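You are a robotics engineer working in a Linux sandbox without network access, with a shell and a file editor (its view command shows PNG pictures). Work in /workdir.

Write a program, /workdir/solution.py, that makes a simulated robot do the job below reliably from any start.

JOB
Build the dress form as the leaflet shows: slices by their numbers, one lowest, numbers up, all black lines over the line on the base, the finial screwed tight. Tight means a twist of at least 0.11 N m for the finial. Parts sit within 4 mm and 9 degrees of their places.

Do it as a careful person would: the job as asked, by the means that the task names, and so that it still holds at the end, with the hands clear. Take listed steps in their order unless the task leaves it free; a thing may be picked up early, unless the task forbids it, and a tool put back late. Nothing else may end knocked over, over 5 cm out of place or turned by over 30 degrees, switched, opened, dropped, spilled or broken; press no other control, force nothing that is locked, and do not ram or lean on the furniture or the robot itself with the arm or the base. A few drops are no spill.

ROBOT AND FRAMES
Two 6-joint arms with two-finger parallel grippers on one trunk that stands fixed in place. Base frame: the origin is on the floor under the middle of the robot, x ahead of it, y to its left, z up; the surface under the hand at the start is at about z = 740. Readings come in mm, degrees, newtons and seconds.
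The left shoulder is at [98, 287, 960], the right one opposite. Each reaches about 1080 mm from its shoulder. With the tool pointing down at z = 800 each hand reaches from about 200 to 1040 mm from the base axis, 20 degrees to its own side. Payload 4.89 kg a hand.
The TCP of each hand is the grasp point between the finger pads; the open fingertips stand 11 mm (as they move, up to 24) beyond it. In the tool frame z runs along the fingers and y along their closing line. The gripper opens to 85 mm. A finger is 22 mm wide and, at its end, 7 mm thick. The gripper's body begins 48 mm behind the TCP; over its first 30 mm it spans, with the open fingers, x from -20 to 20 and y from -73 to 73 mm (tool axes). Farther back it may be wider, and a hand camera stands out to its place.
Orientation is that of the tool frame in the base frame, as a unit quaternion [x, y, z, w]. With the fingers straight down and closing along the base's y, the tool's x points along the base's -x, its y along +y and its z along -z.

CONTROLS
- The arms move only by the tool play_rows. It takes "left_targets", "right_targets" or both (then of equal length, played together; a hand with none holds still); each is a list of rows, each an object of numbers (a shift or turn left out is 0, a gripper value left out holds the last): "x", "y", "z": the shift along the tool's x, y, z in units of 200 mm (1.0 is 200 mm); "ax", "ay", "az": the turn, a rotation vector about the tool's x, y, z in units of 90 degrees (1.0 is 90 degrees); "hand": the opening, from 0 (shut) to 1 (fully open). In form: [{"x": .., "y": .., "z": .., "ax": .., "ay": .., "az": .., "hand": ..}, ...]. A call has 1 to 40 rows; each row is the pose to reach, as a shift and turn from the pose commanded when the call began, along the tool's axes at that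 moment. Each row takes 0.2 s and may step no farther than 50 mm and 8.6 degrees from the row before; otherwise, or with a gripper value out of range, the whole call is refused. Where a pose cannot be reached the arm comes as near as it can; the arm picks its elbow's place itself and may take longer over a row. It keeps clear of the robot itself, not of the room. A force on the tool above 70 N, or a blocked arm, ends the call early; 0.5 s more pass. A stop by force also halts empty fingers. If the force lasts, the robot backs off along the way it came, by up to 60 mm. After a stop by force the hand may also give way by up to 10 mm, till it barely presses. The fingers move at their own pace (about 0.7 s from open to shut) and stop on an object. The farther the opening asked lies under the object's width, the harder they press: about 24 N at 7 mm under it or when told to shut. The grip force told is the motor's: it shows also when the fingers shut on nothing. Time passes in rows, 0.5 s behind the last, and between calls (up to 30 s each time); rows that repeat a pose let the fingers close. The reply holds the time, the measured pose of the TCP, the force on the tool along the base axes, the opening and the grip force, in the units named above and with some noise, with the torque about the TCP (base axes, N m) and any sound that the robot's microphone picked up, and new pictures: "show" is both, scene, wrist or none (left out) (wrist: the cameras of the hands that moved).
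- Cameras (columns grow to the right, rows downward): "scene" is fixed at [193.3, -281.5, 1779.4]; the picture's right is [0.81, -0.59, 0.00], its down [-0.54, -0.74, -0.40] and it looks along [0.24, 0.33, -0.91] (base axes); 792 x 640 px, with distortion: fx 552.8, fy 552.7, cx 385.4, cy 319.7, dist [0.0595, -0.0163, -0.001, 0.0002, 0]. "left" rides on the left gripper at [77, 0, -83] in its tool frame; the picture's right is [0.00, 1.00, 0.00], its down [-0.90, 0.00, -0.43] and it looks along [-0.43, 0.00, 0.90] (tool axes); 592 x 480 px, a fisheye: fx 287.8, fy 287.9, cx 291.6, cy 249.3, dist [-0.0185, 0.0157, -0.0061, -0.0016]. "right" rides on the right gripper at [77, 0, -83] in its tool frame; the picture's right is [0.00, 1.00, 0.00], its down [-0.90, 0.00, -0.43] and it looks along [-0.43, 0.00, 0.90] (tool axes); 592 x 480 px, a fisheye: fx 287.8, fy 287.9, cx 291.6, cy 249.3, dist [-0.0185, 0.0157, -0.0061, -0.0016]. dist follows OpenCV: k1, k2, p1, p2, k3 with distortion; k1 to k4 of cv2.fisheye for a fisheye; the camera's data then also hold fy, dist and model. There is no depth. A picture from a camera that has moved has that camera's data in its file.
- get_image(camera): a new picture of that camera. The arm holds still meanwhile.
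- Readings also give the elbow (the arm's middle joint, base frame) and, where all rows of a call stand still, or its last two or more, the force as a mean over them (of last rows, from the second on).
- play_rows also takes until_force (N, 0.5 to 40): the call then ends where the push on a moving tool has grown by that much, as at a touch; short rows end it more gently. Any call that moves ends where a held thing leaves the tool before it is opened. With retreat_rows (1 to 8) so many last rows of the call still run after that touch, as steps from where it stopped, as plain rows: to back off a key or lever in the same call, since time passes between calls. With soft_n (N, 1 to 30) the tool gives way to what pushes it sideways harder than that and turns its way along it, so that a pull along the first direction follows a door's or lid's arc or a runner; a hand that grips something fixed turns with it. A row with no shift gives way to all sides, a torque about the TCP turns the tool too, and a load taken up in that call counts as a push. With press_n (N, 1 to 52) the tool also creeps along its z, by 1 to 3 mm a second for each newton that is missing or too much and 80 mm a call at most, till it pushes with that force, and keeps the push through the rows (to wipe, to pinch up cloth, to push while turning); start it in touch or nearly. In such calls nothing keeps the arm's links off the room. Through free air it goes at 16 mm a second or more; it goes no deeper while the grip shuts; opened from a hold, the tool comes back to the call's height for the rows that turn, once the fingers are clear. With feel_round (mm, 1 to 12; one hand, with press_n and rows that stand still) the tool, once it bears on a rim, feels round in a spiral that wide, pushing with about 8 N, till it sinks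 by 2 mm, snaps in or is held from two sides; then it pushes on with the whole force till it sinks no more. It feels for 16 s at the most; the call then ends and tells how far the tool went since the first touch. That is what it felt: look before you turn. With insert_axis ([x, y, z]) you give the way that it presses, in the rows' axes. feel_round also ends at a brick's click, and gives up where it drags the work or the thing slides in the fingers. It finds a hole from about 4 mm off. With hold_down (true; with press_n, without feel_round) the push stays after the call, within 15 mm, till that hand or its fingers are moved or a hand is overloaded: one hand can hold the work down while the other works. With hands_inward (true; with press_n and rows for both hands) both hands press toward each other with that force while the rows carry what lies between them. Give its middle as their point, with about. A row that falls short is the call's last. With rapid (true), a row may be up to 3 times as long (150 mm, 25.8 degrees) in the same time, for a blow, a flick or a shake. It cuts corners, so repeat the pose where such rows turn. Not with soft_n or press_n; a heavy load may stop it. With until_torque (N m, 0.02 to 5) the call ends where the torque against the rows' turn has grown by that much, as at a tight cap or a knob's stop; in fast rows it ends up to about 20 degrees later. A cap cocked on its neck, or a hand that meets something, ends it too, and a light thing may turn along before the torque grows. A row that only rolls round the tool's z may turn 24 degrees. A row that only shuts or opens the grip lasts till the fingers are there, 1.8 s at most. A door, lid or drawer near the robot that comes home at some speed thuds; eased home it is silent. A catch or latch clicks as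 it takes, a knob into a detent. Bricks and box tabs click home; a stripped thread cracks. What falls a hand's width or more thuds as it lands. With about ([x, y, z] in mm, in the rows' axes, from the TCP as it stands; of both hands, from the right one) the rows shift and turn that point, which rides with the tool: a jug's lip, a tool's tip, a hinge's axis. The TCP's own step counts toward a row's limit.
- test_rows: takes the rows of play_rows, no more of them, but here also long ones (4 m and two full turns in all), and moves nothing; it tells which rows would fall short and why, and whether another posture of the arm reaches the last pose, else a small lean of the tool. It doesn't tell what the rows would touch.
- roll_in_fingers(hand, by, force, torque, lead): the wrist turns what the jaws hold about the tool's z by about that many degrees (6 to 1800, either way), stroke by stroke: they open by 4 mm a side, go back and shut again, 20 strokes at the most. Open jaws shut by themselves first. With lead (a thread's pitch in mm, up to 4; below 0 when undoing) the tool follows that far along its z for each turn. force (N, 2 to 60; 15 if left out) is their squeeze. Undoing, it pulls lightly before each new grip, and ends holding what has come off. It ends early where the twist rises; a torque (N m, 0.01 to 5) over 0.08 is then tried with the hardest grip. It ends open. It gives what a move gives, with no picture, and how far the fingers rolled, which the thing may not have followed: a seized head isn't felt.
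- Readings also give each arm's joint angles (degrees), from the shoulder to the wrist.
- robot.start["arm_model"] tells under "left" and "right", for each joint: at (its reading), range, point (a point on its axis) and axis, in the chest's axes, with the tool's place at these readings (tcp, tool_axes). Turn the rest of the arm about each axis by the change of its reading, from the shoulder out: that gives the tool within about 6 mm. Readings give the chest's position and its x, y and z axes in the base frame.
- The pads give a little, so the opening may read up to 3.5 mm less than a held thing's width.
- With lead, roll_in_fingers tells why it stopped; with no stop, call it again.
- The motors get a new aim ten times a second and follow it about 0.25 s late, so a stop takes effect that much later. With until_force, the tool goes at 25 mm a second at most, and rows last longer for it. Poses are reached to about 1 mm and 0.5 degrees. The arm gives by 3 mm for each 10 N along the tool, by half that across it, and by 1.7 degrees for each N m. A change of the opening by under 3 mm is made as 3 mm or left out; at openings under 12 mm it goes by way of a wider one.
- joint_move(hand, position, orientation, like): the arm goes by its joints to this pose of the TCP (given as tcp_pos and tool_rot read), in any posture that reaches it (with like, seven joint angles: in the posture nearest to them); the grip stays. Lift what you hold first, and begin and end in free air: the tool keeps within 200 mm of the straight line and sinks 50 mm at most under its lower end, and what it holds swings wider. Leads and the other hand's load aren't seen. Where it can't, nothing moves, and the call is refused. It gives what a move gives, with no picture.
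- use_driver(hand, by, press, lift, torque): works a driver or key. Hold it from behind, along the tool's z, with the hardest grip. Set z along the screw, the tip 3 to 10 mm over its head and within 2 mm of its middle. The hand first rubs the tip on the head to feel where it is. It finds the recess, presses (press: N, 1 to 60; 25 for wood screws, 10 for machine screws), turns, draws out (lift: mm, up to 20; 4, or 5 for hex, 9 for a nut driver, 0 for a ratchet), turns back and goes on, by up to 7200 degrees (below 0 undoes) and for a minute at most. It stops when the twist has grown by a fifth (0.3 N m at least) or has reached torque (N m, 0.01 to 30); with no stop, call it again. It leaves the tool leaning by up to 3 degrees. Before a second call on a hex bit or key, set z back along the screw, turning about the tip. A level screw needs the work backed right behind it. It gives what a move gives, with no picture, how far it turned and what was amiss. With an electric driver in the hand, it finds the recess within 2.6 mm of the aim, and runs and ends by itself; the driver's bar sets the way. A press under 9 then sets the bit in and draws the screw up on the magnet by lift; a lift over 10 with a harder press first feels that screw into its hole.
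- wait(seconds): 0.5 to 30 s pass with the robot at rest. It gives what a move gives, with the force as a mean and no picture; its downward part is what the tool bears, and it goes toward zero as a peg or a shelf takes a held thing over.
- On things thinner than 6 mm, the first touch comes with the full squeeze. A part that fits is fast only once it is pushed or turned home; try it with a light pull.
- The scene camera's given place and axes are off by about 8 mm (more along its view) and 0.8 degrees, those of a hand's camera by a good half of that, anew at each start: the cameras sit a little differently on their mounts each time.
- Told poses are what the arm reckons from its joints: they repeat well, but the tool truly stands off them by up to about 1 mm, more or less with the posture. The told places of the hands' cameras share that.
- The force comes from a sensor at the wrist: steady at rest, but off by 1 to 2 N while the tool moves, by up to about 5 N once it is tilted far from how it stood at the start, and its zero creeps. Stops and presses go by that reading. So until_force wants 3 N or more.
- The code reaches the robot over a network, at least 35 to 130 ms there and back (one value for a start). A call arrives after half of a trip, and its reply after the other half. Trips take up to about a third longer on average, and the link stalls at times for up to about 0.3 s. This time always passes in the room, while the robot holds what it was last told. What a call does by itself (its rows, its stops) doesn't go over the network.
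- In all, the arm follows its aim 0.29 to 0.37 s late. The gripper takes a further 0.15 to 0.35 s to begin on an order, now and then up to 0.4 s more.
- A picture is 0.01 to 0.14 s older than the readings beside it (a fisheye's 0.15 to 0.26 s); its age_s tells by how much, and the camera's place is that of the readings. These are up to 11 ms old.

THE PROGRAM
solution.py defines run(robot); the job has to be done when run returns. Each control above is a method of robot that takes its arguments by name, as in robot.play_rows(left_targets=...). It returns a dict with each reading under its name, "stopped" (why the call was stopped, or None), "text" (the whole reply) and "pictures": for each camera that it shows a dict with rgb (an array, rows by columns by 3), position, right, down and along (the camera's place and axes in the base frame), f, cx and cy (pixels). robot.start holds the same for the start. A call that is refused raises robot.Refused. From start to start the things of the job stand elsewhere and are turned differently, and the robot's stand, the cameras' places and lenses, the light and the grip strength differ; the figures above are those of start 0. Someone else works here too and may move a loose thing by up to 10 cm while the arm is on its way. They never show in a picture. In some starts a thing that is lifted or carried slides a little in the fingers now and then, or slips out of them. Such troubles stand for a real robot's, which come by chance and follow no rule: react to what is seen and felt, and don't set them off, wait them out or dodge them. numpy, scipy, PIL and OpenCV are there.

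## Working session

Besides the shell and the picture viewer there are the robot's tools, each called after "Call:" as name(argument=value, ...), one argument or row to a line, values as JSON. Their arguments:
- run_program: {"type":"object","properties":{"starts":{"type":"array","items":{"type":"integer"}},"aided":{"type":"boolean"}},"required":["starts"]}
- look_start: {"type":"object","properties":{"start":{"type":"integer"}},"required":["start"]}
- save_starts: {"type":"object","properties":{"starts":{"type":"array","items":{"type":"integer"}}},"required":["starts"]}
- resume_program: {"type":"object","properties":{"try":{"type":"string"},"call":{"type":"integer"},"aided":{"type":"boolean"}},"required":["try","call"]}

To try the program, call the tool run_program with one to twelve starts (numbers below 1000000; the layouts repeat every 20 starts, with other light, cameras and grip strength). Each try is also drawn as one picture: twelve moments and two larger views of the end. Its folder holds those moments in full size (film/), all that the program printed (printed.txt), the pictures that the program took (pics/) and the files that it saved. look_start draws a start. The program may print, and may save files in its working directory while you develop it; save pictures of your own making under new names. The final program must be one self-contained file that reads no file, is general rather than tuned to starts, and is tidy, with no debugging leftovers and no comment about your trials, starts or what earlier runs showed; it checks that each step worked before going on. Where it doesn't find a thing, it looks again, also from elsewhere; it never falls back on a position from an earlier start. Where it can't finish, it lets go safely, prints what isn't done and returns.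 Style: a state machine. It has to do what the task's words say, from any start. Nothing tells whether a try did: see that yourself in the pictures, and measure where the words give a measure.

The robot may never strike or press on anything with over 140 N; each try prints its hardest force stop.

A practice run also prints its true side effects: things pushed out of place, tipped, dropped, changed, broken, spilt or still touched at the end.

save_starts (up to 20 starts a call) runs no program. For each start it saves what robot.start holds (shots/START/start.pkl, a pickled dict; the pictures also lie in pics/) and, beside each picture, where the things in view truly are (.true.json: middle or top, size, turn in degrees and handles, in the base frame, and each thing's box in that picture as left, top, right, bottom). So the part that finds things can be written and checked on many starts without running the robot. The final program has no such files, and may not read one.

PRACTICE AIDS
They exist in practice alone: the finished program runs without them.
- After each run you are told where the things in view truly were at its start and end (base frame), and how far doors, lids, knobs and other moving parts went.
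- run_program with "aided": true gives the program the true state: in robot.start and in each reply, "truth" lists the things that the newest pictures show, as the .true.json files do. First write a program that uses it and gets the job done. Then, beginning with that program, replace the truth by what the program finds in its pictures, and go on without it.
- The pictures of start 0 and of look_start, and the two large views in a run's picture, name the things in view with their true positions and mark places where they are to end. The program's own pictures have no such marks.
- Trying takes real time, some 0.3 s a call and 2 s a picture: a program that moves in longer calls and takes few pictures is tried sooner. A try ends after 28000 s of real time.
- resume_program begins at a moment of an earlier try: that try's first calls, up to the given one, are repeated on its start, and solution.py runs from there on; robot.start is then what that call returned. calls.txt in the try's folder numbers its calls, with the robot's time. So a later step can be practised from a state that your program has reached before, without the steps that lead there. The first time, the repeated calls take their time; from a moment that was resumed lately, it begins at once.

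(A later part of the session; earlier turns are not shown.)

```bash
cd /workdir/runs/009_start1 && ls | head -30; ls | wc -l; cat printed.txt | head; grep -n "^==" log.txt | awk '{printf "%s ", $0} END {print ""}' | cut -c1-5000
```

```text
calls.txt
film
film.png
log.txt
pics
printed.txt
room001.pkl
room003.pkl
room027.pkl
room029.pkl
room041.pkl
room043.pkl
room051.pkl
room084.pkl
room092.pkl
s002.pkl
s002_ball_pre.jpg
s004.pkl
s004_ball_pre.jpg
s005.pkl
s005_ball_held.jpg
s006.pkl
s006_ball_rod.jpg
s007.pkl
s007_ball_built.jpg
s008.pkl
s008_dish_pre.jpg
s009.pkl
s009_dish_held.jpg
s010.pkl
194
Traceback (most recent call last):
  File "solution.py", line 1748, in run
    Job(robot).run()
    ~~~~~~~~~~~~~~^^
  File "solution.py", line 1381, in run
    state = state()
1:== None start 4:== None find_room 6:== None survey 54:== None choose 55:== ball plan 57:== ball approach 63:== ball search 120:== ball plan 122:== ball approach 127:== ball grip 133:== ball align 139:== ball thread 143:== ball lower 148:== ball release 153:== ball choose 154:== dish plan 156:== dish approach 165:== dish grip 171:== dish align 177:== dish thread 181:== dish lower 186:== dish release 191:== dish choose 192:== column plan 194:== column approach 200:== column grip 206:== column align 212:== column thread 216:== column lower 221:== column release 226:== column choose 227:== plate plan 229:== plate approach 235:== plate grip 241:== plate set_down 249:== plate plan 251:== plate approach 257:== plate grip 263:== plate align 269:== plate thread 273:== plate lower 278:== plate release 283:== plate choose 284:== slice 1 plan 286:== slice 1 approach 293:== slice 1 grip 299:== slice 1 align 305:== slice 1 thread 312:== slice 1 lower 316:== slice 1 release 321:== slice 1 choose 322:== slice 2 plan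 324:== slice 2 approach 331:== slice 2 grip 338:== slice 2 search 344:== slice 2 plan 346:== slice 2 approach 354:== slice 2 grip 361:== slice 2 recover 364:== slice 2 plan 365:== slice 2 search 371:== slice 2 plan 373:== slice 2 approach 381:== slice 2 grip 387:== slice 2 align 393:== slice 2 thread 400:== slice 2 lower 404:== slice 2 release 409:== slice 2 choose 410:== slice 3 plan 412:== slice 3 approach 417:== slice 3 grip 423:== slice 3 set_down 431:== slice 3 plan 433:== slice 3 approach 439:== slice 3 grip 445:== slice 3 align 451:== slice 3 thread 455:== slice 3 lower 460:== slice 3 release 465:== slice 3 choose 466:== slice 4 plan 468:== slice 4 approach 475:== slice 4 grip 482:== slice 4 recover 485:== slice 4 plan 486:== slice 4 search 491:== slice 4 plan 493:== slice 4 approach 499:== slice 4 grip 506:== slice 4 recover 509:== slice 4 plan 510:== slice 4 search 515:== slice 4 plan 517:== slice 4 approach 523:== slice 4 grip 529:== slice 4 set_down 537:== slice 4 plan 539:== slice 4 approach 545:== slice 4 grip 551:== slice 4 align 557:== slice 4 thread 564:== slice 4 lower 568:== slice 4 release 573:== slice 4 choose 574:== slice 5 plan 576:== slice 5 approach 583:== slice 5 grip 590:== slice 5 search 595:== slice 5 plan 597:== slice 5 approach 604:== slice 5 grip 610:== slice 5 align 617:== slice 5 thread 621:== slice 5 lower 626:== slice 5 release 631:== slice 5 choose 632:== slice 6 plan 634:== slice 6 approach 640:== slice 6 grip 646:== slice 6 align 652:== slice 6 thread 656:== slice 6 lower 661:== slice 6 release 666:== slice 6 choose 667:== slice 7 plan 669:== slice 7 approach 676:== slice 7 grip 682:== slice 7 align 688:== slice 7 thread 692:== slice 7 lower 697:== slice 7 release 702:== slice 7 choose 703:== slice 8 plan 705:== slice 8 approach 711:==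 slice 8 grip 718:== slice 8 recover 721:== slice 8 set_down 729:== slice 8 plan 731:== slice 8 approach 736:== slice 8 grip 742:== slice 8 align 748:== slice 8 thread 752:== slice 8 lower 757:== slice 8 align 763:== slice 8 thread 767:== slice 8 lower 773:== slice 8 release 778:== slice 8 choose 779:== slice 9 plan 781:== slice 9 approach 788:== slice 9 grip 794:== slice 9 align 800:== slice 9 thread 804:== slice 9 lower 809:== slice 9 release 814:== slice 9 choose 815:== slice 10 plan 817:== slice 10 approach 824:== slice 10 plan 826:== slice 10 approach 831:== slice 10 grip 837:== slice 10 set_down 845:== slice 10 plan 847:== slice 10 approach 852:== slice 10 plan 854:== slice 10 approach 859:== slice 10 grip 865:== slice 10 set_down 873:== slice 10 plan 875:== slice 10 approach 880:== slice 10 plan 882:== slice 10 approach 887:== slice 10 grip 894:== slice 10 recover 897:== slice 10 plan 898:== slice 10 search 903:== slice 10 plan 905:== slice 10 approach 911:== slice 10 grip 917:== slice 10 align 923:== slice 10 thread 927:== slice 10 lower 932:== slice 10 release 937:== slice 10 choose 938:== slice 11 plan 940:== slice 11 approach 946:== slice 11 grip 952:== slice 11 set_down 960:== slice 11 plan 962:== slice 11 approach 969:== slice 11 grip 976:== slice 11 recover 979:== slice 11 plan 980:== slice 11 search 985:== slice 11 plan 987:== slice 11 approach 993:== slice 11 grip 999:== slice 11 align 1005:== slice 11 thread 1012:== slice 11 lower 1015:== slice 11 release 1020:== slice 11 choose 1021:== slice 12 plan 1023:== slice 12 approach 1029:== slice 12 grip 1035:== slice 12 align 
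```

```bash
cd /workdir/runs/009_start15 && cat printed.txt | head; grep -n "^==" log.txt | awk '{printf "%s ", $0} END {print ""}' | cut -c1-5000; tail -40 log.txt | cut -c1-260
```

```text
Not done: slice 11, slice 12, neck, cap, finial
1:== None start 4:== None find_room 6:== None survey 50:== None choose 51:== ball plan 53:== ball approach 57:== ball grip 63:== ball set_down 71:== ball plan 73:== ball approach 78:== ball grip 84:== ball align 90:== ball thread 94:== ball lower 99:== ball release 104:== ball choose 105:== dish plan 107:== dish approach 115:== dish grip 121:== dish set_down 129:== dish plan 131:== dish approach 137:== dish grip 143:== dish align 149:== dish thread 153:== dish lower 158:== dish release 163:== dish choose 164:== column plan 166:== column approach 173:== column grip 179:== column align 185:== column thread 189:== column lower 194:== column release 199:== column choose 200:== plate plan 202:== plate approach 208:== plate plan 209:== plate search 215:== plate plan 217:== plate approach 222:== plate grip 228:== plate align 234:== plate thread 238:== plate lower 243:== plate release 248:== plate choose 249:== slice 1 plan 251:== slice 1 approach 257:== slice 1 grip 263:== slice 1 align 270:== slice 1 thread 277:== slice 1 lower 281:== slice 1 release 286:== slice 1 choose 287:== slice 2 plan 289:== slice 2 approach 297:== slice 2 grip 303:== slice 2 align 309:== slice 2 thread 313:== slice 2 lower 318:== slice 2 align 324:== slice 2 thread 328:== slice 2 lower 333:== slice 2 align 339:== slice 2 thread 346:== slice 2 lower 353:== slice 2 release 358:== slice 2 choose 359:== slice 3 plan 361:== slice 3 approach 369:== slice 3 grip 375:== slice 3 set_down 383:== slice 3 plan 385:== slice 3 approach 392:== slice 3 grip 398:== slice 3 align 404:==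 slice 3 thread 411:== slice 3 lower 417:== slice 3 recover 420:== slice 3 set_down 428:== slice 3 plan 430:== slice 3 approach 437:== slice 3 grip 443:== slice 3 align 449:== slice 3 thread 456:== slice 3 lower 461:== slice 3 align 467:== slice 3 thread 474:== slice 3 lower 478:== slice 3 release 483:== slice 3 choose 484:== slice 4 plan 486:== slice 4 approach 492:== slice 4 grip 498:== slice 4 align 505:== slice 4 thread 509:== slice 4 lower 514:== slice 4 release 519:== slice 4 choose 520:== slice 5 plan 522:== slice 5 approach 528:== slice 5 grip 534:== slice 5 set_down 542:== slice 5 plan 544:== slice 5 approach 551:== slice 5 grip 557:== slice 5 align 563:== slice 5 thread 567:== slice 5 lower 572:== slice 5 release 577:== slice 5 choose 578:== slice 6 plan 580:== slice 6 approach 585:== slice 6 grip 591:== slice 6 align 597:== slice 6 thread 601:== slice 6 lower 606:== slice 6 release 611:== slice 6 choose 612:== slice 7 plan 614:== slice 7 approach 620:== slice 7 grip 626:== slice 7 set_down 634:== slice 7 plan 636:== slice 7 approach 643:== slice 7 grip 649:== slice 7 align 655:== slice 7 thread 659:== slice 7 lower 664:== slice 7 release 669:== slice 7 choose 670:== slice 8 plan 672:== slice 8 approach 678:== slice 8 grip 684:== slice 8 align 691:== slice 8 thread 695:== slice 8 lower 700:== slice 8 release 705:== slice 8 choose 706:== slice 9 plan 708:== slice 9 approach 715:== slice 9 grip 721:== slice 9 set_down 729:== slice 9 plan 731:== slice 9 approach 738:== slice 9 grip 744:== slice 9 align 750:== slice 9 thread 754:== slice 9 lower 759:== slice 9 release 764:== slice 9 choose 765:== slice 10 plan 767:== slice 10 approach 772:== slice 10 grip 778:== slice 10 align 784:== slice 10 thread 788:== slice 10 lower 793:== slice 10 release 798:== slice 10 choose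 799:== slice 11 plan 801:== slice 11 approach 807:== slice 11 grip 813:== slice 11 set_down 816:== slice 11 recover 819:== slice 11 plan 820:== slice 11 search 826:== slice 11 plan 828:== slice 11 approach 834:== slice 11 grip 840:== slice 11 align 846:== slice 11 find_base_again 850:== slice 11 align 851:== slice 11 set_down 853:== slice 11 recover 856:== slice 11 set_down 858:== slice 11 recover 861:== slice 11 set_down 863:== slice 11 recover 866:== slice 11 set_down 868:== slice 11 recover 871:== slice 11 set_down 873:== slice 11 recover 876:== slice 11 set_down 878:== slice 11 recover 881:== slice 11 set_down 883:== slice 11 recover 886:== slice 11 give_up 
r 24  [ 464.52  -40.12 1117.96] err [-0.32  0.02  0.94  0.11  0.05 -0.14] F [ 0.5 -1.1 -0.9] w 39.6 6.0 t 1021.2  
r 10  [ 468.82  -30.9  1117.96] err [-0.22 -0.6  -0.26  0.1   0.17 -0.13] F [ 0.4 -0.7 -0.6] w 39.6 5.3 t 1024.0  
r 10  [ 464.52  -21.68 1117.96] err [-0.72 -0.12  0.14 -0.23 -0.28  0.02] F [-0.3 -0.2 -1. ] w 39.6 5.3 t 1026.7  
== slice 11 align
== slice 11 set_down
TROUBLE no place for the part
== slice 11 recover
r 2  [ 464.31  -21.72 1118.  ] err [-0.51 -0.08  0.1  -0.16 -0.19  0.02] F [-0.34 -0.07 -0.94] w 39.6 5.6 t 1032.2  
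r 4  [ 464.31  -21.72 1138.  ] err [-0.21 -0.08 -0.   -0.16 -0.19  0.02] F [-0.6 -0.3 -1.5] w 39.6 5.7 t 1033.6  
== slice 11 set_down
TROUBLE no place for the part
== slice 11 recover
r 2  [ 464.24  -21.74 1138.  ] err [-0.14 -0.06 -0.   -0.11 -0.14  0.01] F [-0.4  -0.11 -1.44] w 39.6 5.1 t 1039.1  
r 4  [ 464.24  -21.74 1158.  ] err [-0.44 -0.16  0.4  -0.11 -0.14  0.01] F [-0.3  0.2 -1.7] w 39.6 5.5 t 1040.6  
== slice 11 set_down
TROUBLE no place for the part
== slice 11 recover
r 2  [ 464.11  -21.79 1158.12] err [-0.31 -0.11  0.28 -0.08 -0.09  0.01] F [-0.39  0.12 -1.36] w 39.6 5.2 t 1046.6  
r 4  [ 464.11  -21.79 1178.12] err [-0.51 -0.21  0.08 -0.08 -0.09  0.01] F [-0.5  0.3 -1.1] w 39.6 5.1 t 1048.1  
== slice 11 set_down
TROUBLE no place for the part
== slice 11 recover
r 2  [ 463.96  -21.85 1178.15] err [-0.36 -0.05 -0.05 -0.05 -0.07  0.01] F [-0.42  0.18 -0.98] w 39.6 5.1 t 1053.8  
r 4  [ 463.96  -21.85 1198.15] err [ 0.34 -0.25 -0.55 -0.05 -0.07  0.01] F [-0.5 -0.2 -1.6] w 39.6 5.3 t 1055.3  
== slice 11 set_down
TROUBLE no place for the part
== slice 11 recover
r 2  [ 464.06  -21.93 1197.98] err [ 0.24 -0.17 -0.38 -0.04 -0.05  0.  ] F [-0.49 -0.11 -1.4 ] w 39.6 5.5 t 1061.1  
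r 4  [ 464.06  -21.93 1217.98] err [ 0.24 -0.47  0.22 -0.04 -0.05  0.  ] F [-0.8 -0.2 -1.2] w 39.6 4.9 t 1062.5  
== slice 11 set_down
TROUBLE no place for the part
== slice 11 recover
r 2  [ 464.13  -22.07 1218.05] err [ 0.17 -0.33  0.15 -0.03 -0.03  0.  ] F [-0.78 -0.21 -1.08] w 39.6 5.9 t 1068.0  
r 4  [ 464.13  -22.07 1238.05] err [-0.33 -0.33  0.05 -0.03 -0.03  0.  ] F [-0.7 -0.1 -1. ] w 39.6 5.4 t 1069.4  
== slice 11 set_down
TROUBLE no place for the part
== slice 11 recover
r 2  [ 464.03  -22.17 1238.06] err [-0.23 -0.23  0.04 -0.02 -0.02  0.  ] F [-0.65 -0.05 -1.16] w 39.6 5.4 t 1074.9  
r 4  [ 464.03  -22.17 1258.06] err [-0.23 -0.23 -0.06 -0.02 -0.02  0.  ] F [-0.2 -0.1 -0.9] w 39.6 5.3 t 1076.4  
== slice 11 give_up
```

```bash
cd /workdir/runs/009_start15 && sed -n '799,853p' log.txt | cut -c1-280; echo; cd ../009_start1; sed -n '322,392p' log.txt | cut -c1-280
```

```text
== slice 11 plan
grasp left [518.67 306.8  748.    -0.    -0.   161.8 ] tool az 162 lean 0 0 64.5875
== slice 11 approach
r 19  [ 340. -320. 1220.] err [0.3  0.2  0.6  0.23 0.23 0.11] F [-0.5  0.4 -0.6] w 63.2 0.1 t 960.9  
l 14  [518.93 307.58 816.68] err [-0.13  0.52  0.12  0.11 -0.02  0.26] F [-0.2  0.6 -0.7] w 65.6 0.1 t 964.3  
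seen [-0.75  0.05  0.    0.    0.    0.14] 0.56 True
   snap 82
reads 0.94 0.71
== slice 11 grip
l 3  [519.62 307.29 795.68] err [ 0.28  0.71 -0.38  0.1  -0.13  0.12] F [-0.6  0.8 -0.5] w 65.6 0.1 t 965.7  
l 5 {'until_force': 4} [519.62 307.29 771.68] err [ 0.58  0.61  0.42  0.1  -0.13  0.12] F [ 0.1  0.3 -1.1] w 65.6 0.1 t 967.3  
l 1  [519.62 307.29 771.68] err [ 0.58  0.61  0.52  0.1  -0.13 -0.35] F [ 0.06  0.33 -0.89] w 39.6 4.8 t 968.8  
l 2  [519.62 307.29 771.68] err [ 0.58  0.61  0.52  0.1  -0.13 -0.35] F [-0.01  0.33 -0.84] w 39.6 5.2 t 969.8  
l 4  [519.62 307.29 816.68] err [ 0.48  0.71  0.52  0.1  -0.13 -0.35] F [-0.4  0.4 -1.6] w 39.6 4.7 t 971.3  
== slice 11 set_down
l 12  [322.  -30.5 808.7] err [0. 0. 0. 0. 0. 0.] F [-0.2  0.3 -1.2] w 37.6 0.1 t 974.6 stopped in row 12 (left hand): the held thing left the tool; the commanded pose is now the 
TROUBLE stopped in row 12 (left hand): the held thing left the tool; the commanded pose is now the measured one
== slice 11 recover
l 2  [322.  -30.5 808.7] err [ 0.    0.    0.   -0.25 -0.05  0.  ] F [ 0.07  0.57 -0.97] w 37.6 0.1 t 975.6  
l 6  [322.17 -30.65 858.7 ] err [-0.47  0.45  0.1  -0.25 -0.05  0.  ] F [-0.3  0.7 -1.6] w 37.6 0.0 t 977.5  
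== slice 11 plan
== slice 11 search
l 7  [307.2 -30.5 918.8] err [-0.3  -0.   -0.3   0.23 -0.23 -0.23] F [-0.4  0.4 -1.1] w 85.2 0.0 t 979.6  
l 12  [351.38  20.4  909.05] err [ 0.32 -0.3  -0.05  0.17 -0.13 -0.3 ] F [-0.8  1.5 -0.2] w 85.2 0.1 t 982.8  
l 24  [296.46 -74.75 909.05] err [ 0.44 -0.05  0.25  0.07  0.05  0.12] F [ 0.5 -0.7 -0.7] w 85.2 0.0 t 988.4  
l 4  [292.62 -81.4  909.05] err [-0.42 -0.    0.45  0.07  0.11 -0.12] F [ 1.1 -1.  -0.9] w 85.2 0.1 t 989.9  
still missing []
== slice 11 plan
grasp right [332.68 -10.18 740.    -0.    -0.   150.45] tool az -30 lean 55 False 64.5875
== slice 11 approach
l 20  [ 340.  440. 1220.] err [-0.4   0.1  -0.4   0.    0.11  0.11] F [-0.1  0.9 -0.7] w 85.2 0.1 t 996.3  
r 25  [324.38  -4.53 808.21] err [-0.98  1.13  0.79 -0.09  0.2  -0.06] F [-1.4  2.9  0.4] w 63.2 0.0 t 1002.0  
seen [-0.01  0.62 -0.   -0.    0.   -0.29] 0.52 True
   snap 84
reads 0.98 0.7
== slice 11 grip
r 3  [324.11  -5.04 787.21] err [-0.21  0.74  0.99 -0.04  0.18  0.14] F [-1.9  3.   0.8] w 63.2 0.1 t 1003.3  
r 5 {'until_force': 4} [324.11  -5.04 763.21] err [-0.51  0.44  0.69 -0.04  0.18  0.14] F [-1.6  2.9  0.6] w 63.2 0.0 t 1005.0  
r 1  [324.11  -5.04 763.21] err [-0.41  0.44  0.49 -0.04  0.18  0.14] F [-1.64  2.81  0.78] w 39.6 5.2 t 1006.4  
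r 2  [324.11  -5.04 763.21] err [-0.41  0.44  0.49 -0.04  0.18  0.14] F [-1.66  2.81  0.74] w 39.6 4.9 t 1007.5  
r 4  [324.11  -5.04 808.21] err [-0.51  0.64  0.29 -0.04  0.18  0.14] F [-1.7  2.9 -0.5] w 39.6 5.7 t 1008.9  
== slice 11 align
r 26  [ 477.65   30.68 1043.01] err [-0.65 -0.28  0.89  0.24  0.15  0.21] F [-1.4  1.3 -0.9] w 39.6 5.2 t 1015.6  
hold [-0.43  0.52  0.55 -0.12 -0.56  0.21] 0.57
   snap 85
rod [0. 0. 0. 0. 0. 0.] 0.01
   snap 86
== slice 11 find_base_again
r 24  [ 464.52  -40.12 1117.96] err [-0.32  0.02  0.94  0.11  0.05 -0.14] F [ 0.5 -1.1 -0.9] w 39.6 6.0 t 1021.2  
r 10  [ 468.82  -30.9  1117.96] err [-0.22 -0.6  -0.26  0.1   0.17 -0.13] F [ 0.4 -0.7 -0.6] w 39.6 5.3 t 1024.0  
r 10  [ 464.52  -21.68 1117.96] err [-0.72 -0.12  0.14 -0.23 -0.28  0.02] F [-0.3 -0.2 -1. ] w 39.6 5.3 t 1026.7  
== slice 11 align
== slice 11 set_down
TROUBLE no place for the part
== slice 11 recover

== slice 2 plan
grasp right [287.58 149.36 748.    -0.     0.   -84.97] tool az 95 lean 55 False 71.65
== slice 2 approach
r 28  [290.45 140.49 815.57] err [-1.75 -0.79  0.23  0.12  0.17  0.26] F [0.4 1.9 3.8] w 72.0 0.0 t 371.9  
seen [ 0.97 -0.12 -0.    0.    0.   -1.01] 0.53 True
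   snap 26
  nb slice 4 0.54
  nb slice 7 0.56
reads 0.96 0.79
== slice 2 grip
r 3  [290.27 139.46 794.57] err [-0.77 -0.86  0.33  0.12  0.19  0.18] F [0.2 2.3 3.8] w 72.0 0.0 t 373.3  
r 5 {'until_force': 4} [290.27 139.46 770.57] err [ 0.33 -0.66 -0.47 -0.05 -0.22  0.25] F [-0.1  2.   3.5] w 72.0 0.1 t 375.0  
r 1  [290.27 139.46 770.57] err [-0.07 -0.26 -0.07 -0.12 -0.29  0.21] F [0.12 1.99 3.96] w 46.8 12.3 t 377.3  
r 2  [290.2 139.1 770.6] err [0. 0. 0. 0. 0. 0.] F [0.16 1.89 3.84] w 54.4 0.1 t 378.4 stopped in row 2 (right hand): the held thing left the tool; the commanded pose is now the 
r 1  [290.2 139.1 770.6] err [ 0.  -0.1  0.   0.   0.   0. ] F [0.16 2.   3.64] w 71.6 0.0 t 379.7  
r 4  [290.2 139.1 815.6] err [ 0.2  0.1 -0.2  0.   0.   0. ] F [0.4 2.2 3.1] w 71.6 0.0 t 381.2  
== slice 2 search
r 17  [ 340. -320. 1220.] err [-0.6  -0.2   0.1  -0.11  0.    0.11] F [-0.1  0.7  0. ] w 71.6 0.0 t 385.4  
l 13  [272.75 148.38 918.8 ] err [ 0.55  0.72 -0.4  -0.11  0.11 -0.34] F [0.1 0.3 1.4] w 85.3 0.1 t 388.8  
l 12  [316.93  97.49 909.05] err [ 0.77  0.91 -0.25 -0.02 -0.16 -0.15] F [0.2 0.2 1.6] w 85.3 0.0 t 392.2  
l 20  [316.93 199.28 909.05] err [ 0.47  0.52 -0.15  0.15 -0.27 -0.17] F [ 0.3 -0.4  1.5] w 85.3 0.1 t 397.0  
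still missing []
== slice 2 plan
grasp right [287.21 151.2  748.     0.    -0.   -84.66] tool az 95 lean 55 False 71.65
== slice 2 approach
l 12  [ 340.  440. 1220.] err [ 0.    0.4  -0.2   0.    0.11  0.  ] F [-0.6  0.3  0.9] w 85.3 0.2 t 401.6  
r 18  [290.14 142.34 815.57] err [ 0.16  0.46  0.33  0.16  0.07 -0.19] F [0.2 2.4 3.4] w 71.6 0.0 t 405.9  
seen [ 0.51  0.61  0.   -0.   -0.   -1.08] 0.54 True
   snap 28
  nb slice 4 0.55
  nb slice 7 0.56
reads 0.97 0.79
== slice 2 grip
r 3  [290.63 141.84 794.57] err [ 0.17 -0.44 -0.17  0.01  0.08 -0.01] F [0.2 1.9 4. ] w 71.6 0.0 t 407.3  
r 5 {'until_force': 4} [290.63 141.84 770.57] err [ 0.47  0.56  0.03  0.01  0.08 -0.01] F [0.4 1.9 3.9] w 71.6 0.1 t 409.1  
r 1  [291.1 142.2 770.9] err [0. 0. 0. 0. 0. 0.] F [0.24 1.78 4.2 ] w 48.2 12.4 t 411.4 stopped in row 1 (right hand): the held thing left the tool; the commanded pose is now the 
r 2  [291.1 142.1 771.1] err [0. 0. 0. 0. 0. 0.] F [0.21 1.84 4.24] w 48.2 12.8 t 412.4 stopped in row 2 (right hand): the held thing left the tool; the commanded pose is now the 
r 4  [291.  142.1 815.8] err [0. 0. 0. 0. 0. 0.] F [0.4 2.  3.2] w 47.2 0.0 t 413.9 stopped in row 4 (right hand): the held thing left the tool; the commanded pose is now the 
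TROUBLE stopped in row 4 (right hand): the held thing left the tool; the commanded pose is now the measured one
== slice 2 recover
r 2  [291.  142.1 815.8] err [ 0.1   0.1   0.   -0.07 -0.07 -0.04] F [0.19 2.03 3.21] w 43.9 0.0 t 415.0  
r 6  [294.07 101.25 844.47] err [ 0.53 -0.05 -0.27  0.    0.    0.  ] F [0.5 2.4 3.2] w 43.9 0.0 t 416.9  
== slice 2 plan
== slice 2 search
r 17  [ 340. -320. 1220.] err [-0.8   0.    0.2   0.11 -0.    0.  ] F [-0.6  0.6  0.5] w 43.9 0.1 t 421.2  
l 13  [276.3 142.2 918.8] err [-0.2  0.4 -0.1  0.   0.   0. ] F [-0.3  0.5  1.2] w 85.3 0.0 t 424.5  
l 12  [320.48  91.3  909.05] err [-0.08  0.5  -0.25 -0.02  0.1  -0.2 ] F [0.1 0.1 1.5] w 85.3 0.0 t 427.7  
l 20  [320.48 193.1  909.05] err [ 0.02  0.   -0.45  0.09  0.11 -0.08] F [ 0.4 -0.2  2.1] w 85.3 0.0 t 432.6  
still missing []
== slice 2 plan
grasp right [288.38 152.35 748.     0.    -0.   -85.39] tool az 95 lean 55 False 71.65
== slice 2 approach
l 13  [ 340.  440. 1220.] err [-0.8   0.4   0.    0.    0.11 -0.11] F [-0.1  0.1  1.2] w 85.3 0.0 t 437.4  
r 18  [291.19 143.45 815.57] err [ 0.01 -0.95 -0.27 -0.06 -0.   -0.05] F [0.5 1.8 3.8] w 72.0 0.0 t 441.8  
seen [ 1.03 -0.13  0.   -0.    0.   -0.92] 0.53 True
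   snap 30
  nb slice 4 0.54
  nb slice 7 0.56
reads 0.97 0.79
== slice 2 grip
r 3  [290.99 142.37 794.57] err [-0.19  0.23  0.03 -0.06  0.08  0.01] F [0.3 1.9 3.8] w 72.0 0.1 t 443.2  
r 5 {'until_force': 4} [290.99 142.37 770.57] err [ 0.01  0.33  0.33 -0.06  0.08  0.01] F [0.1 2.2 3.6] w 72.0 0.1 t 444.9  
r 1  [290.99 142.37 770.57] err [ 0.01  0.23  0.63 -0.06  0.08  0.01] F [0.08 2.15 5.02] w 44.6 8.8 t 446.4  
r 2  [290.99 142.37 770.57] err [ 0.01  0.23  0.63  0.01  0.01 -0.03] F [0.04 2.34 6.85] w 44.6 9.1 t 447.6  
r 4  [290.99 142.37 815.57] err [ 0.11  0.13 -0.07 -0.06  0.08  0.01] F [0.  2.1 3.2] w 44.6 8.8 t 449.1  
== slice 2 align
r 21  [ 528.59 -149.89 1042.37] err [-0.09 -0.31  0.03  0.15 -0.08  0.05] F [-0.9  1.2  3.8] w 44.6 8.7 t 454.6  
hold [-0.36  0.2   0.46 -0.02  0.44  0.79] 0.44
   snap 31
rod [-0.25 -0.01  0.    0.   -0.   -0.  ] 0.33
   snap 32
```

```bash
cd /workdir/runs/009_start1 && grep -n -B3 -A2 "left the tool" log.txt | cut -c1-200 | sed -n '20,100p'; head -5 calls.txt; grep -n "37[5-9]\.\|380\." calls.txt | cut -c1-300
```

```text
478-l 1  [380.7  269.63 771.1 ] err [-1.1  -0.13  0.1   0.07 -0.36 -0.27] F [ 0.68 -0.45  1.35] w 37.1 28.7 t 552.4  
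479:l 2  [379.6 269.5 771.2] err [0. 0. 0. 0. 0. 0.] F [ 0.16 -0.28  0.93] w 40.3 12.1 t 553.4 stopped in row 2 (left hand): the held thing left the tool; the commanded pose is now the  
480:l 4  [379.7 269.7 816. ] err [0. 0. 0. 0. 0. 0.] F [ 0.8 -0.2  1.4] w 40.7 0.0 t 554.6 stopped in row 4 (left hand): the held thing left the tool; the commanded pose is now the  
481:TROUBLE stopped in row 4 (left hand): the held thing left the tool; the commanded pose is now the measured one
482-== slice 4 recover
483-l 2  [379.7 269.7 816. ] err [ 0.1   0.   -0.1  -0.08 -0.07  0.04] F [ 0.78 -0.08  1.22] w 40.7 0.1 t 555.7  
--
499-== slice 4 grip
500-l 3  [375.57 267.83 795.1 ] err [ 0.13 -0.53 -0.2  -0.19  0.07 -0.34] F [ 0.4 -0.5  0.6] w 55.1 0.0 t 574.9  
501-l 5 {'until_force': 4} [375.57 267.83 771.1 ] err [ 0.33  0.17 -0.3  -0.27  0.08  0.2 ] F [0.2 0.1 1.1] w 55.1 0.0 t 576.6  
502:l 1  [375.7 268.  771. ] err [0. 0. 0. 0. 0. 0.] F [0.41 0.14 1.02] w 42.1 12.3 t 578.7 stopped in row 1 (left hand): the held thing left the tool; the commanded pose is now the  
503:l 2  [375.7 268.  771. ] err [0. 0. 0. 0. 0. 0.] F [0.68 0.09 0.66] w 46.4 1.5 t 580.1 stopped in row 2 (left hand): the held thing left the tool; the commanded pose is now the  
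504:l 4  [375.4 268.2 816.4] err [0. 0. 0. 0. 0. 0.] F [ 0.2 -0.6  0.3] w 38.9 0.0 t 581.6 stopped in row 4 (left hand): the held thing left the tool; the commanded pose is now the  
505:TROUBLE stopped in row 4 (left hand): the held thing left the tool; the commanded pose is now the measured one
506-== slice 4 recover
507-l 2  [375.4 268.2 816.4] err [-0.2 -0.1  0.   0.   0.   0. ] F [ 0.2  -0.76  0.22] w 38.9 0.1 t 582.7  
--
523-== slice 4 grip
524-l 3  [369.36 254.34 797.56] err [ 0.24 -0.04 -0.36  0.03 -0.09  0.24] F [0.1 0.2 1.4] w 55.1 0.1 t 602.4  
525-l 5 {'until_force': 4} [369.36 254.34 773.56] err [-0.06 -0.04  0.24  0.03 -0.09  0.24] F [ 0.9 -0.3  1.5] w 55.1 0.1 t 604.1  
526:l 1  [369.3 254.3 773.2] err [0. 0. 0. 0. 0. 0.] F [0.71 0.26 1.19] w 42.8 0.0 t 606.2 stopped in row 1 (left hand): the held thing left the tool; the commanded pose is now the  
527-l 2  [369.3 254.3 773.2] err [ 0.  -0.2  0.5  0.   0.   0. ] F [-0.18  0.46  1.57] w 40.7 7.9 t 607.9  
528-l 4  [369.3 254.3 818.2] err [-0.4 -0.2  0.2  0.   0.   0. ] F [ 0.4  0.3 -0.4] w 40.3 4.2 t 609.5  
--
583-== slice 5 grip
584-l 3  [451.23  81.91 795.51] err [ 0.57  0.39 -0.11  0.    0.14  0.12] F [ 0.1 -1.  -2.6] w 60.1 0.1 t 672.2  
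585-l 5 {'until_force': 4} [451.23  81.91 771.51] err [ 0.77  0.09 -0.51  0.    0.14  0.12] F [ 0.2 -0.5 -2.7] w 60.1 0.1 t 673.9  
586:l 1  [452.   81.9 771.1] err [0. 0. 0. 0. 0. 0.] F [ 0.01 -0.72 -2.78] w 36.4 11.3 t 676.2 stopped in row 1 (left hand): the held thing left the tool; the commanded pose is now the  
587:l 2  [452.   81.9 771.1] err [0. 0. 0. 0. 0. 0.] F [-0.25 -0.55 -2.8 ] w 42.8 0.1 t 677.6 stopped in row 2 (left hand): the held thing left the tool; the commanded pose is now the  
588-l 1  [452.   81.9 771.1] err [0. 0. 0. 0. 0. 0.] F [-0.21 -0.48 -2.82] w 60.5 0.0 t 678.9  
589-l 4  [452.   81.9 816.1] err [-0.1  0.4 -0.2  0.   0.   0. ] F [ 0.  -0.8 -3.9] w 60.5 0.1 t 680.4  
--
640-== slice 6 grip
641-r 3  [ 319.36 -508.02  795.71] err [-0.46 -0.58  1.79 -0.33  0.06 -0.08] F [-3.2 -0.2  2.9] w 58.0 0.0 t 748.1  
642-r 5 {'until_force': 4} [ 319.36 -508.02  771.71] err [-0.06 -0.78  0.89 -0.38  0.05  0.07] F [-3.3 -0.6  3.2] w 58.0 0.1 t 749.8  
643:r 1  [ 318.8 -508.7  772.1] err [0. 0. 0. 0. 0. 0.] F [-2.95 -0.17  4.54] w 35.3 9.5 t 752.4 stopped in row 1 (right hand): the held thing left the tool; the commanded pose is now the 
644-r 2  [ 318.8 -508.7  772.1] err [0.1 0.1 0.2 0.  0.  0. ] F [-3.09 -0.28  3.77] w 32.8 7.0 t 753.5  
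645-r 4  [ 318.8 -508.7  817.1] err [0.1 0.1 0.  0.  0.  0. ] F [-3.1 -0.7  2.5] w 32.8 7.2 t 755.0  
--
711-== slice 8 grip
712-r 3  [ 435.94 -414.87  794.76] err [-0.04 -0.83  0.14  0.07  0.12 -0.23] F [-2.4  0.2  2.5] w 69.8 0.0 t 824.6  
713-r 5 {'until_force': 4} [ 435.94 -414.87  770.76] err [ 0.26 -0.73  0.14 -0.07  0.15 -0.21] F [-2.6 -0.3  2.4] w 69.8 0.0 t 826.3  
714:r 1  [ 436.3 -415.2  770.6] err [0. 0. 0. 0. 0. 0.] F [-2.24  0.14  3.16] w 46.8 0.3 t 828.4 stopped in row 1 (right hand): the held thing left the tool; the commanded pose is now the 
715:r 2  [ 436.3 -414.7  770.6] err [0. 0. 0. 0. 0. 0.] F [-2.2   0.23  3.2 ] w 41.0 30.8 t 829.8 stopped in row 2 (right hand): the held thing left the tool; the commanded pose is now the 
716:r 4  [ 436.  -414.7  793.9] err [0. 0. 0. 0. 0. 0.] F [-2.5  0.2  1.3] w 43.9 3.8 t 830.7 stopped in row 2 (right hand): the held thing left the tool; the commanded pose is now the 
717:TROUBLE stopped in row 2 (right hand): the held thing left the tool; the commanded pose is now the measured one
718-== slice 8 recover
719-r 2  [ 436.  -414.7  793.9] err [-0.1   0.    0.   -0.04 -0.03 -0.09] F [-2.67  0.15  1.69] w 43.9 3.8 t 831.8  
--
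831-== slice 10 grip
832-r 3  [ 319.89 -404.03  798.71] err [ 0.31  0.03 -0.81  0.26 -0.02 -0.06] F [-0.5  0.4  1.3] w 71.3 0.0 t 960.0  
833-r 5 {'until_force': 4} [ 319.89 -404.03  774.71] err [ 0.61  0.23 -0.31  0.18  0.06 -0.05] F [0.1 0.4 1.3] w 71.6 0.0 t 961.7  
834:r 1  [ 320.4 -403.8  774.6] err [0. 0. 0. 0. 0. 0.] F [-0.21  0.6   1.87] w 46.8 0.2 t 963.8 stopped in row 1 (right hand): the held thing left the tool; the commanded pose is now the 
835-r 2  [ 320.4 -403.8  774.6] err [ 0.   -0.1   0.2   0.09 -0.08 -0.01] F [-0.57  0.81  2.1 ] w 44.6 3.6 t 964.9  
836-r 4  [ 320.4 -403.8  819.6] err [-0.5   0.1   0.   -0.    0.02 -0.16] F [-0.4  0.6  0.9] w 44.6 3.2 t 966.4  
--
887-== slice 10 grip
888-r 3  [353.07 -96.55 786.67] err [ 0.13 -0.65 -0.07  0.02  0.02 -0.08] F [-0.5  0.4  0.8] w 71.6 0.3 t 1005.5  
889-r 5 {'until_force': 4} [353.07 -96.55 762.67] err [ 0.13 -0.35 -0.07 -0.08  0.08 -0.08] F [-0.4  0.4  0.8] w 71.6 0.0 t 1007.3  
890:r 1  [353.  -97.  762.2] err [0. 0. 0. 0. 0. 0.] F [-0.81  0.33  1.54] w 47.5 2.8 t 1009.4 stopped in row 1 (right hand): the held thing left the tool; the commanded pose is now the 
891:r 2  [353.  -96.9 762.2] err [0. 0. 0. 0. 0. 0.] F [-0.94  0.26  1.88] w 47.5 7.0 t 1010.9 stopped in row 2 (right hand): the held thing left the tool; the commanded pose is now the 
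892:r 4  [352.8 -97.1 807.3] err [0. 0. 0. 0. 0. 0.] F [-0.8  0.4  0.1] w 46.4 1.8 t 1012.4 stopped in row 4 (right hand): the held thing left the tool; the commanded pose is now the 
893:TROUBLE stopped in row 4 (right hand): the held thing left the tool; the commanded pose is now the measured one
894-== slice 10 recover
895-r 2  [352.8 -97.1 807.3] err [ 0.1  0.1 -0.1  0.   0.   0. ] F [-0.62  0.35  0.29] w 43.9 0.1 t 1013.5  
--
969-== slice 11 grip
970-r 3  [ 355.8  -106.48  787.21] err [-0.1   0.58 -0.61 -0.06 -0.16  0.12] F [0.  2.4 4.2] w 63.4 0.1 t 1102.2  
971-r 5 {'until_force': 4} [ 355.8  -106.48  763.21] err [-0.    0.68 -0.01 -0.06 -0.16  0.12] F [0.  2.5 4.4] w 63.4 0.0 t 1103.9  
972:r 1  [ 355.6 -105.8  763.4] err [0. 0. 0. 0. 0. 0.] F [-0.13  2.48  4.5 ] w 40.7 0.1 t 1105.9 stopped in row 1 (right hand): the held thing left the tool; the commanded pose is now the 
973:r 2  [ 355.6 -105.9  763.3] err [0. 0. 0. 0. 0. 0.] F [-0.15  2.46  4.4 ] w 42.8 1.1 t 1107.2 stopped in row 2 (right hand): the held thing left the tool; the commanded pose is now the 
974:r 4  [ 356.1 -106.3  808.3] err [0. 0. 0. 0. 0. 0.] F [-0.1  2.5  4. ] w 40.0 0.0 t 1108.7 stopped in row 4 (right hand): the held thing left the tool; the commanded pose is now the 
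975:TROUBLE stopped in row 4 (right hand): the held thing left the tool; the commanded pose is now the measured one
976-== slice 11 recover
977-r 2  [ 356.1 -106.3  808.3] err [0. 0. 0. 0. 0. 0.] F [-0.03  2.64  3.66] w 37.1 0.1 t 1109.8  
1 3.8 s play_rows
2 6.7 s play_rows
3 6.8 s get_image
4 6.8 s get_image
5 10.8 s play_rows
185:185 375.0 s play_rows
186:186 377.3 s play_rows
187:187 378.4 s play_rows
188:188 379.7 s play_rows
```

```bash
cd /workdir/runs && for s in 1 15; do echo START $s; awk '/^== .* grip$/ {name=$2" "$3; n=0; g=1; next} /^==/ {g=0} g {n++; if (n>=3) {for(i=1;i<=NF;i++) if ($i=="w") printf "%s[%s %s %s] ", (n==3? "\n" name " " $1 " ":""), $(i+1), $(i+2), ($0 ~ /left the tool/ ? "LEFT":"")}}' 009_start$s/log.txt; echo; done
```

```text
START 1

ball grip r [33.8 20.4 ] [33.8 20.3 ] [33.8 20.1 ] 
dish grip l [56.5 19.3 ] [56.5 19.3 ] [56.5 19.5 ] 
column grip l [25.9 24.1 ] [25.9 24.7 ] [25.9 24.7 ] 
plate grip r [43.9 28.2 ] [43.9 28.1 ] [43.9 27.8 ] 
plate grip r [43.9 23.4 ] [43.9 24.4 ] [43.9 24.6 ] 
slice 1 r [45.7 6.6 ] [45.7 6.2 ] [45.7 6.2 ] 
slice 2 r [46.8 12.3 ] [54.4 0.1 LEFT] [71.6 0.0 ] [71.6 0.0 ] 
slice 2 r [48.2 12.4 LEFT] [48.2 12.8 LEFT] [47.2 0.0 LEFT] 
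slice 2 r [44.6 8.8 ] [44.6 9.1 ] [44.6 8.8 ] 
slice 3 r [44.3 4.4 ] [44.3 3.9 ] [44.3 3.9 ] 
slice 3 r [44.6 5.1 ] [44.6 5.3 ] [44.6 5.2 ] 
slice 4 l [37.1 28.7 ] [40.3 12.1 LEFT] [40.7 0.0 LEFT] 
slice 4 l [42.1 12.3 LEFT] [46.4 1.5 LEFT] [38.9 0.0 LEFT] 
slice 4 l [42.8 0.0 LEFT] [40.7 7.9 ] [40.3 4.2 ] 
slice 4 r [39.2 9.0 ] [39.2 8.1 ] [39.2 8.4 ] 
slice 5 l [36.4 11.3 LEFT] [42.8 0.1 LEFT] [60.5 0.0 ] [60.5 0.1 ] 
slice 5 l [35.6 5.8 ] [35.6 6.0 ] [35.6 6.0 ] 
slice 6 r [35.3 9.5 LEFT] [32.8 7.0 ] [32.8 7.2 ] 
slice 7 l [33.1 31.1 ] [36.0 6.3 ] [36.0 6.1 ] 
slice 8 r [46.8 0.3 LEFT] [41.0 30.8 LEFT] [43.9 3.8 LEFT] 
slice 8 r [43.9 3.7 ] [43.9 4.0 ] [43.9 4.0 ] 
slice 9 l [46.4 5.0 ] [46.4 4.9 ] [46.4 5.7 ] 
slice 10 r [46.8 0.2 LEFT] [44.6 3.6 ] [44.6 3.2 ] 
slice 10 r [43.9 9.4 ] [43.9 10.1 ] [43.9 9.8 ] 
slice 10 r [47.5 2.8 LEFT] [47.5 7.0 LEFT] [46.4 1.8 LEFT] 
slice 10 r [46.1 5.5 ] [46.1 5.6 ] [46.1 5.2 ] 
slice 11 l [38.5 3.5 ] [38.5 3.1 ] [38.5 3.6 ] 
slice 11 r [40.7 0.1 LEFT] [42.8 1.1 LEFT] [40.0 0.0 LEFT] 
slice 11 r [39.2 5.1 ] [39.2 5.1 ] [39.2 5.6 ] 
slice 12 l [31.3 5.0 ] [31.3 5.4 ] [31.3 5.4 ] 
START 15

ball grip r [34.4 18.8 ] [34.4 18.7 ] [34.4 19.2 ] 
ball grip r [34.4 18.6 ] [34.4 18.3 ] [34.4 18.2 ] 
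dish grip l [56.8 18.6 ] [56.8 18.8 ] [56.8 18.8 ] 
dish grip r [56.4 18.9 ] [56.4 19.2 ] [56.4 19.1 ] 
column grip l [26.0 18.8 ] [26.0 18.6 ] [26.0 18.7 ] 
plate grip r [44.0 18.2 ] [44.0 18.9 ] [44.0 19.1 ] 
slice 1 r [46.8 5.0 ] [46.8 5.1 ] [46.8 5.2 ] 
slice 2 l [47.2 4.9 ] [47.2 4.9 ] [47.2 4.8 ] 
slice 3 r [44.8 4.9 ] [44.8 4.8 ] [44.8 4.8 ] 
slice 3 r [45.6 4.4 ] [45.6 4.2 ] [45.2 5.1 ] 
slice 3 r [45.2 5.7 ] [45.2 5.7 ] [45.2 5.6 ] 
slice 4 l [41.2 4.4 ] [41.2 4.8 ] [41.2 4.8 ] 
slice 5 l [36.0 5.0 ] [36.0 5.2 ] [36.0 5.8 ] 
slice 5 r [35.6 5.4 ] [35.6 5.9 ] [35.6 6.4 ] 
slice 6 r [33.5 7.1 ] [33.5 6.8 ] [33.5 6.9 ] 
slice 7 l [37.2 5.9 ] [37.2 5.9 ] [37.2 5.5 ] 
slice 7 r [37.2 5.6 ] [37.2 5.2 ] [37.2 5.0 ] 
slice 8 r [44.8 4.6 ] [44.8 4.7 ] [44.8 4.4 ] 
slice 9 l [47.6 4.8 ] [47.6 5.0 ] [47.2 4.6 ] 
slice 9 r [47.2 5.3 ] [47.2 5.4 ] [47.2 5.1 ] 
slice 10 r [46.4 4.8 ] [46.4 4.9 ] [46.4 4.9 ] 
slice 11 l [39.6 4.8 ] [39.6 5.2 ] [39.6 4.7 ] 
slice 11 r [39.6 5.2 ] [39.6 4.9 ] [39.6 5.7 ] 
```

```bash
cd /workdir && cat mont.py dev.py meas.py | head -120; ls runs/009_start0/*.jpg runs/009_start11/*plate*.jpg runs/009_start15/*plate*.jpg runs/009_start1/*plate*.jpg | xargs -n1 basename | tr '\n' ' '
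```

```text
import sys, cv2, numpy as np
def mont(out, files, cols=3, scale=1.0, crop=None):
    ims=[]
    for f in files:
        im=cv2.imread(f) if isinstance(f,str) else f
        if crop: im=im[crop[1]:crop[3],crop[0]:crop[2]]
        if scale!=1: im=cv2.resize(im,None,fx=scale,fy=scale,interpolation=cv2.INTER_CUBIC if scale>1 else cv2.INTER_AREA)
        im=im.copy()
        if isinstance(f,str): cv2.putText(im,f.split('/')[-1][:-4],(4,im.shape[0]-6),0,0.5,(0,255,255),1)
        ims.append(im)
    h=max(i.shape[0] for i in ims); w=max(i.shape[1] for i in ims)
    rows=(len(ims)+cols-1)//cols
    M=np.zeros((rows*h,cols*w,3),np.uint8)
    for k,i in enumerate(ims): M[k//cols*h:k//cols*h+i.shape[0],k%cols*w:k%cols*w+i.shape[1]]=i
    cv2.imwrite(out,M)
if __name__=='__main__':
    import argparse
    a=argparse.ArgumentParser(); a.add_argument('out'); a.add_argument('files',nargs='+'); a.add_argument('-c',type=int,default=3); a.add_argument('-s',type=float,default=1); a.add_argument('--crop',type=int,nargs=4)
    a=a.parse_args(); mont(a.out,a.files,a.c,a.s,a.crop)
import json, pickle, glob, numpy as np, cv2
from mont import mont
def loadpic(f):
    p=json.load(open(f[:-4]+'.json')); p['rgb']=cv2.imread(f)[:,:,::-1].copy(); return p
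def start(s): return pickle.load(open(f'/workdir/shots/{s}/start.pkl','rb'))
def truth(s):
    seen={}
    for c in ['scene','left','right']:
        for t in json.load(open(f'/workdir/shots/{s}/pics/000_{c}.true.json'))['things']: seen[(t['name'],tuple(t['centre']))]=t
    return list(seen.values())
def proj(p,P):
    R=np.array([p['right'],p['down'],p['along']]); c=(P-np.array(p['position']))@R.T
    x,y,z=c[...,0],c[...,1],c[...,2]; d=p['dist']
    if p['model']=='fisheye':
        r=np.hypot(x,y)+1e-9; t=np.arctan2(r,z); t2=t*t
        s=t*(1+t2*(d[0]+t2*(d[1]+t2*(d[2]+t2*d[3]))))/r; u,v=x*s,y*s
        u=np.where(t<1.15,u,-9)
    else:
        z=np.maximum(z,1e-3); x=x/z;y=y/z; r2=np.minimum(x*x+y*y,2); s=1+r2*(d[0]+r2*(d[1]+r2*d[4]))
        u=x*s+2*d[2]*x*y+d[3]*(r2+2*x*x); v=y*s+d[2]*(r2+2*y*y)+2*d[3]*x*y
    return np.stack([p['f']*u+p['cx'],p['fy']*v+p['cy']],-1)
def ortho(p,x0,x1,y0,y1,z,res):
    xs=np.arange(x1,x0,-res); ys=np.arange(y1,y0,-res)
    P=np.stack(np.broadcast_arrays(xs[:,None],ys[None],z),-1).astype(float); uv=proj(p,P).astype(np.float32)
    return cv2.remap(p['rgb'],uv[...,0],uv[...,1],cv2.INTER_LINEAR)
from lib import *
from scipy.optimize import least_squares
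from scipy.spatial import cKDTree
def refine(make,p0,inst,rounds=4,sig=1.0,reach=(2,1.5,1,1,1,1)):
    """inst: list of [T,views]; alternate pose fits and joint ICP on shape parameters"""
    p=np.array(p0,float); sig=np.broadcast_to(sig,len(p))
    for r in range(rounds):
        sh=make(p); A=[];B=[];n=len(p)+6*len(inst)
        shs=[make(p+0.05*e) for e in np.eye(len(p))]
        for k,I in enumerate(inst):
            I[0],s=fit(sh,I[0],I[1],(2,1,1) if r else (5,3,2,1))
            T=I[0]
            for v in I[1]:
                rows=trace(sh,T,v,reach[r])
                if not len(rows): continue
                off,cl,px,ln=rows[:,6:].T
                J=np.zeros((len(rows),n)); c=apply(T,sh.middle)
                J[:,len(p)+6*k:len(p)+6*k+6]=np.column_stack([rows[:,3:6],np.cross(rows[:,:3]-c,rows[:,3:6])*np.pi/180])
                for j,s2 in enumerate(shs):
                    P,t,_=s2.edges(apply(inverse(T),v.eye)); P=apply(T,P)
                    d,i=cKDTree(P).query(rows[:,:3])
                    J[:,j]=np.where(d<0.2,((P[i]-rows[:,:3])*rows[:,3:6]).sum(1)/0.05,0)
                w=np.sqrt(cl**2*np.minimum(ln,8)/(2*px)**2/(1+(off/(reach[r]/3+0.5*px))**2)**2)
                A.append(J*w[:,None]);B.append(off*w)
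        A=np.concatenate(A);B=np.concatenate(B); st=np.concatenate([sig**-2.,np.full(6*len(inst),1e-2)])
        rhs=A.T@B; rhs[:len(p)]-=(p-p0)/sig**2
        x=np.linalg.solve(A.T@A+np.diag(st),rhs); p=p+x[:len(p)]
        for k,I in enumerate(inst):
            c=apply(I[0],sh.middle); I[0]=pose(c)@nudge(x[len(p)+6*k:][:6])@pose(-c)@I[0]
    sh=make(p); S=[]
    for I in inst: I[0],s=fit(sh,I[0],I[1],(1,1)); S.append(s)
    return p,sh,S
C=closeups(0); TR=truth(0)
def views(k): return [v for t,v in C if t!='survey' and t[0]==k]
s002_ball_pre.jpg s003_ball_held.jpg s004_ball_rod.jpg s005_ball_built.jpg s006_dish_pre.jpg s007_dish_held.jpg s008_dish_pre.jpg s009_dish_held.jpg s010_dish_rod.jpg s011_dish_built.jpg s012_column_pre.jpg s013_column_held.jpg s014_column_rod.jpg s015_column_built.jpg s016_plate_pre.jpg s018_plate_pre.jpg s020_plate_pre.jpg s022_plate_pre.jpg s016_plate_pre.jpg s017_plate_held.jpg s018_plate_pre.jpg s019_plate_held.jpg s020_plate_rod.jpg s021_plate_built.jpg s023_plate_pre.jpg s025_plate_pre.jpg s027_plate_pre.jpg s029_plate_pre.jpg s018_plate_pre.jpg s020_plate_pre.jpg s021_plate_held.jpg s022_plate_rod.jpg s023_plate_built.jpg 
```

```bash
cd /workdir && python3 mont.py tmp/a.png runs/009_start0/s016_plate_pre.jpg runs/009_start11/s023_plate_pre.jpg runs/009_start15/s018_plate_pre.jpg runs/009_start15/s020_plate_pre.jpg runs/009_start15/s021_plate_held.jpg runs/009_start15/s023_plate_built.jpg runs/009_start15/s085*.jpg runs/009_start15/s086*.jpg -c 4 -s 1.2; ls runs/009_start15/pics | tail -12
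```

```text
497_left.json
497_left.png
500_right.json
500_right.png
508_right.json
508_right.png
510_right.json
510_right.png
512_right.json
512_right.png
514_right.json
514_right.png
```

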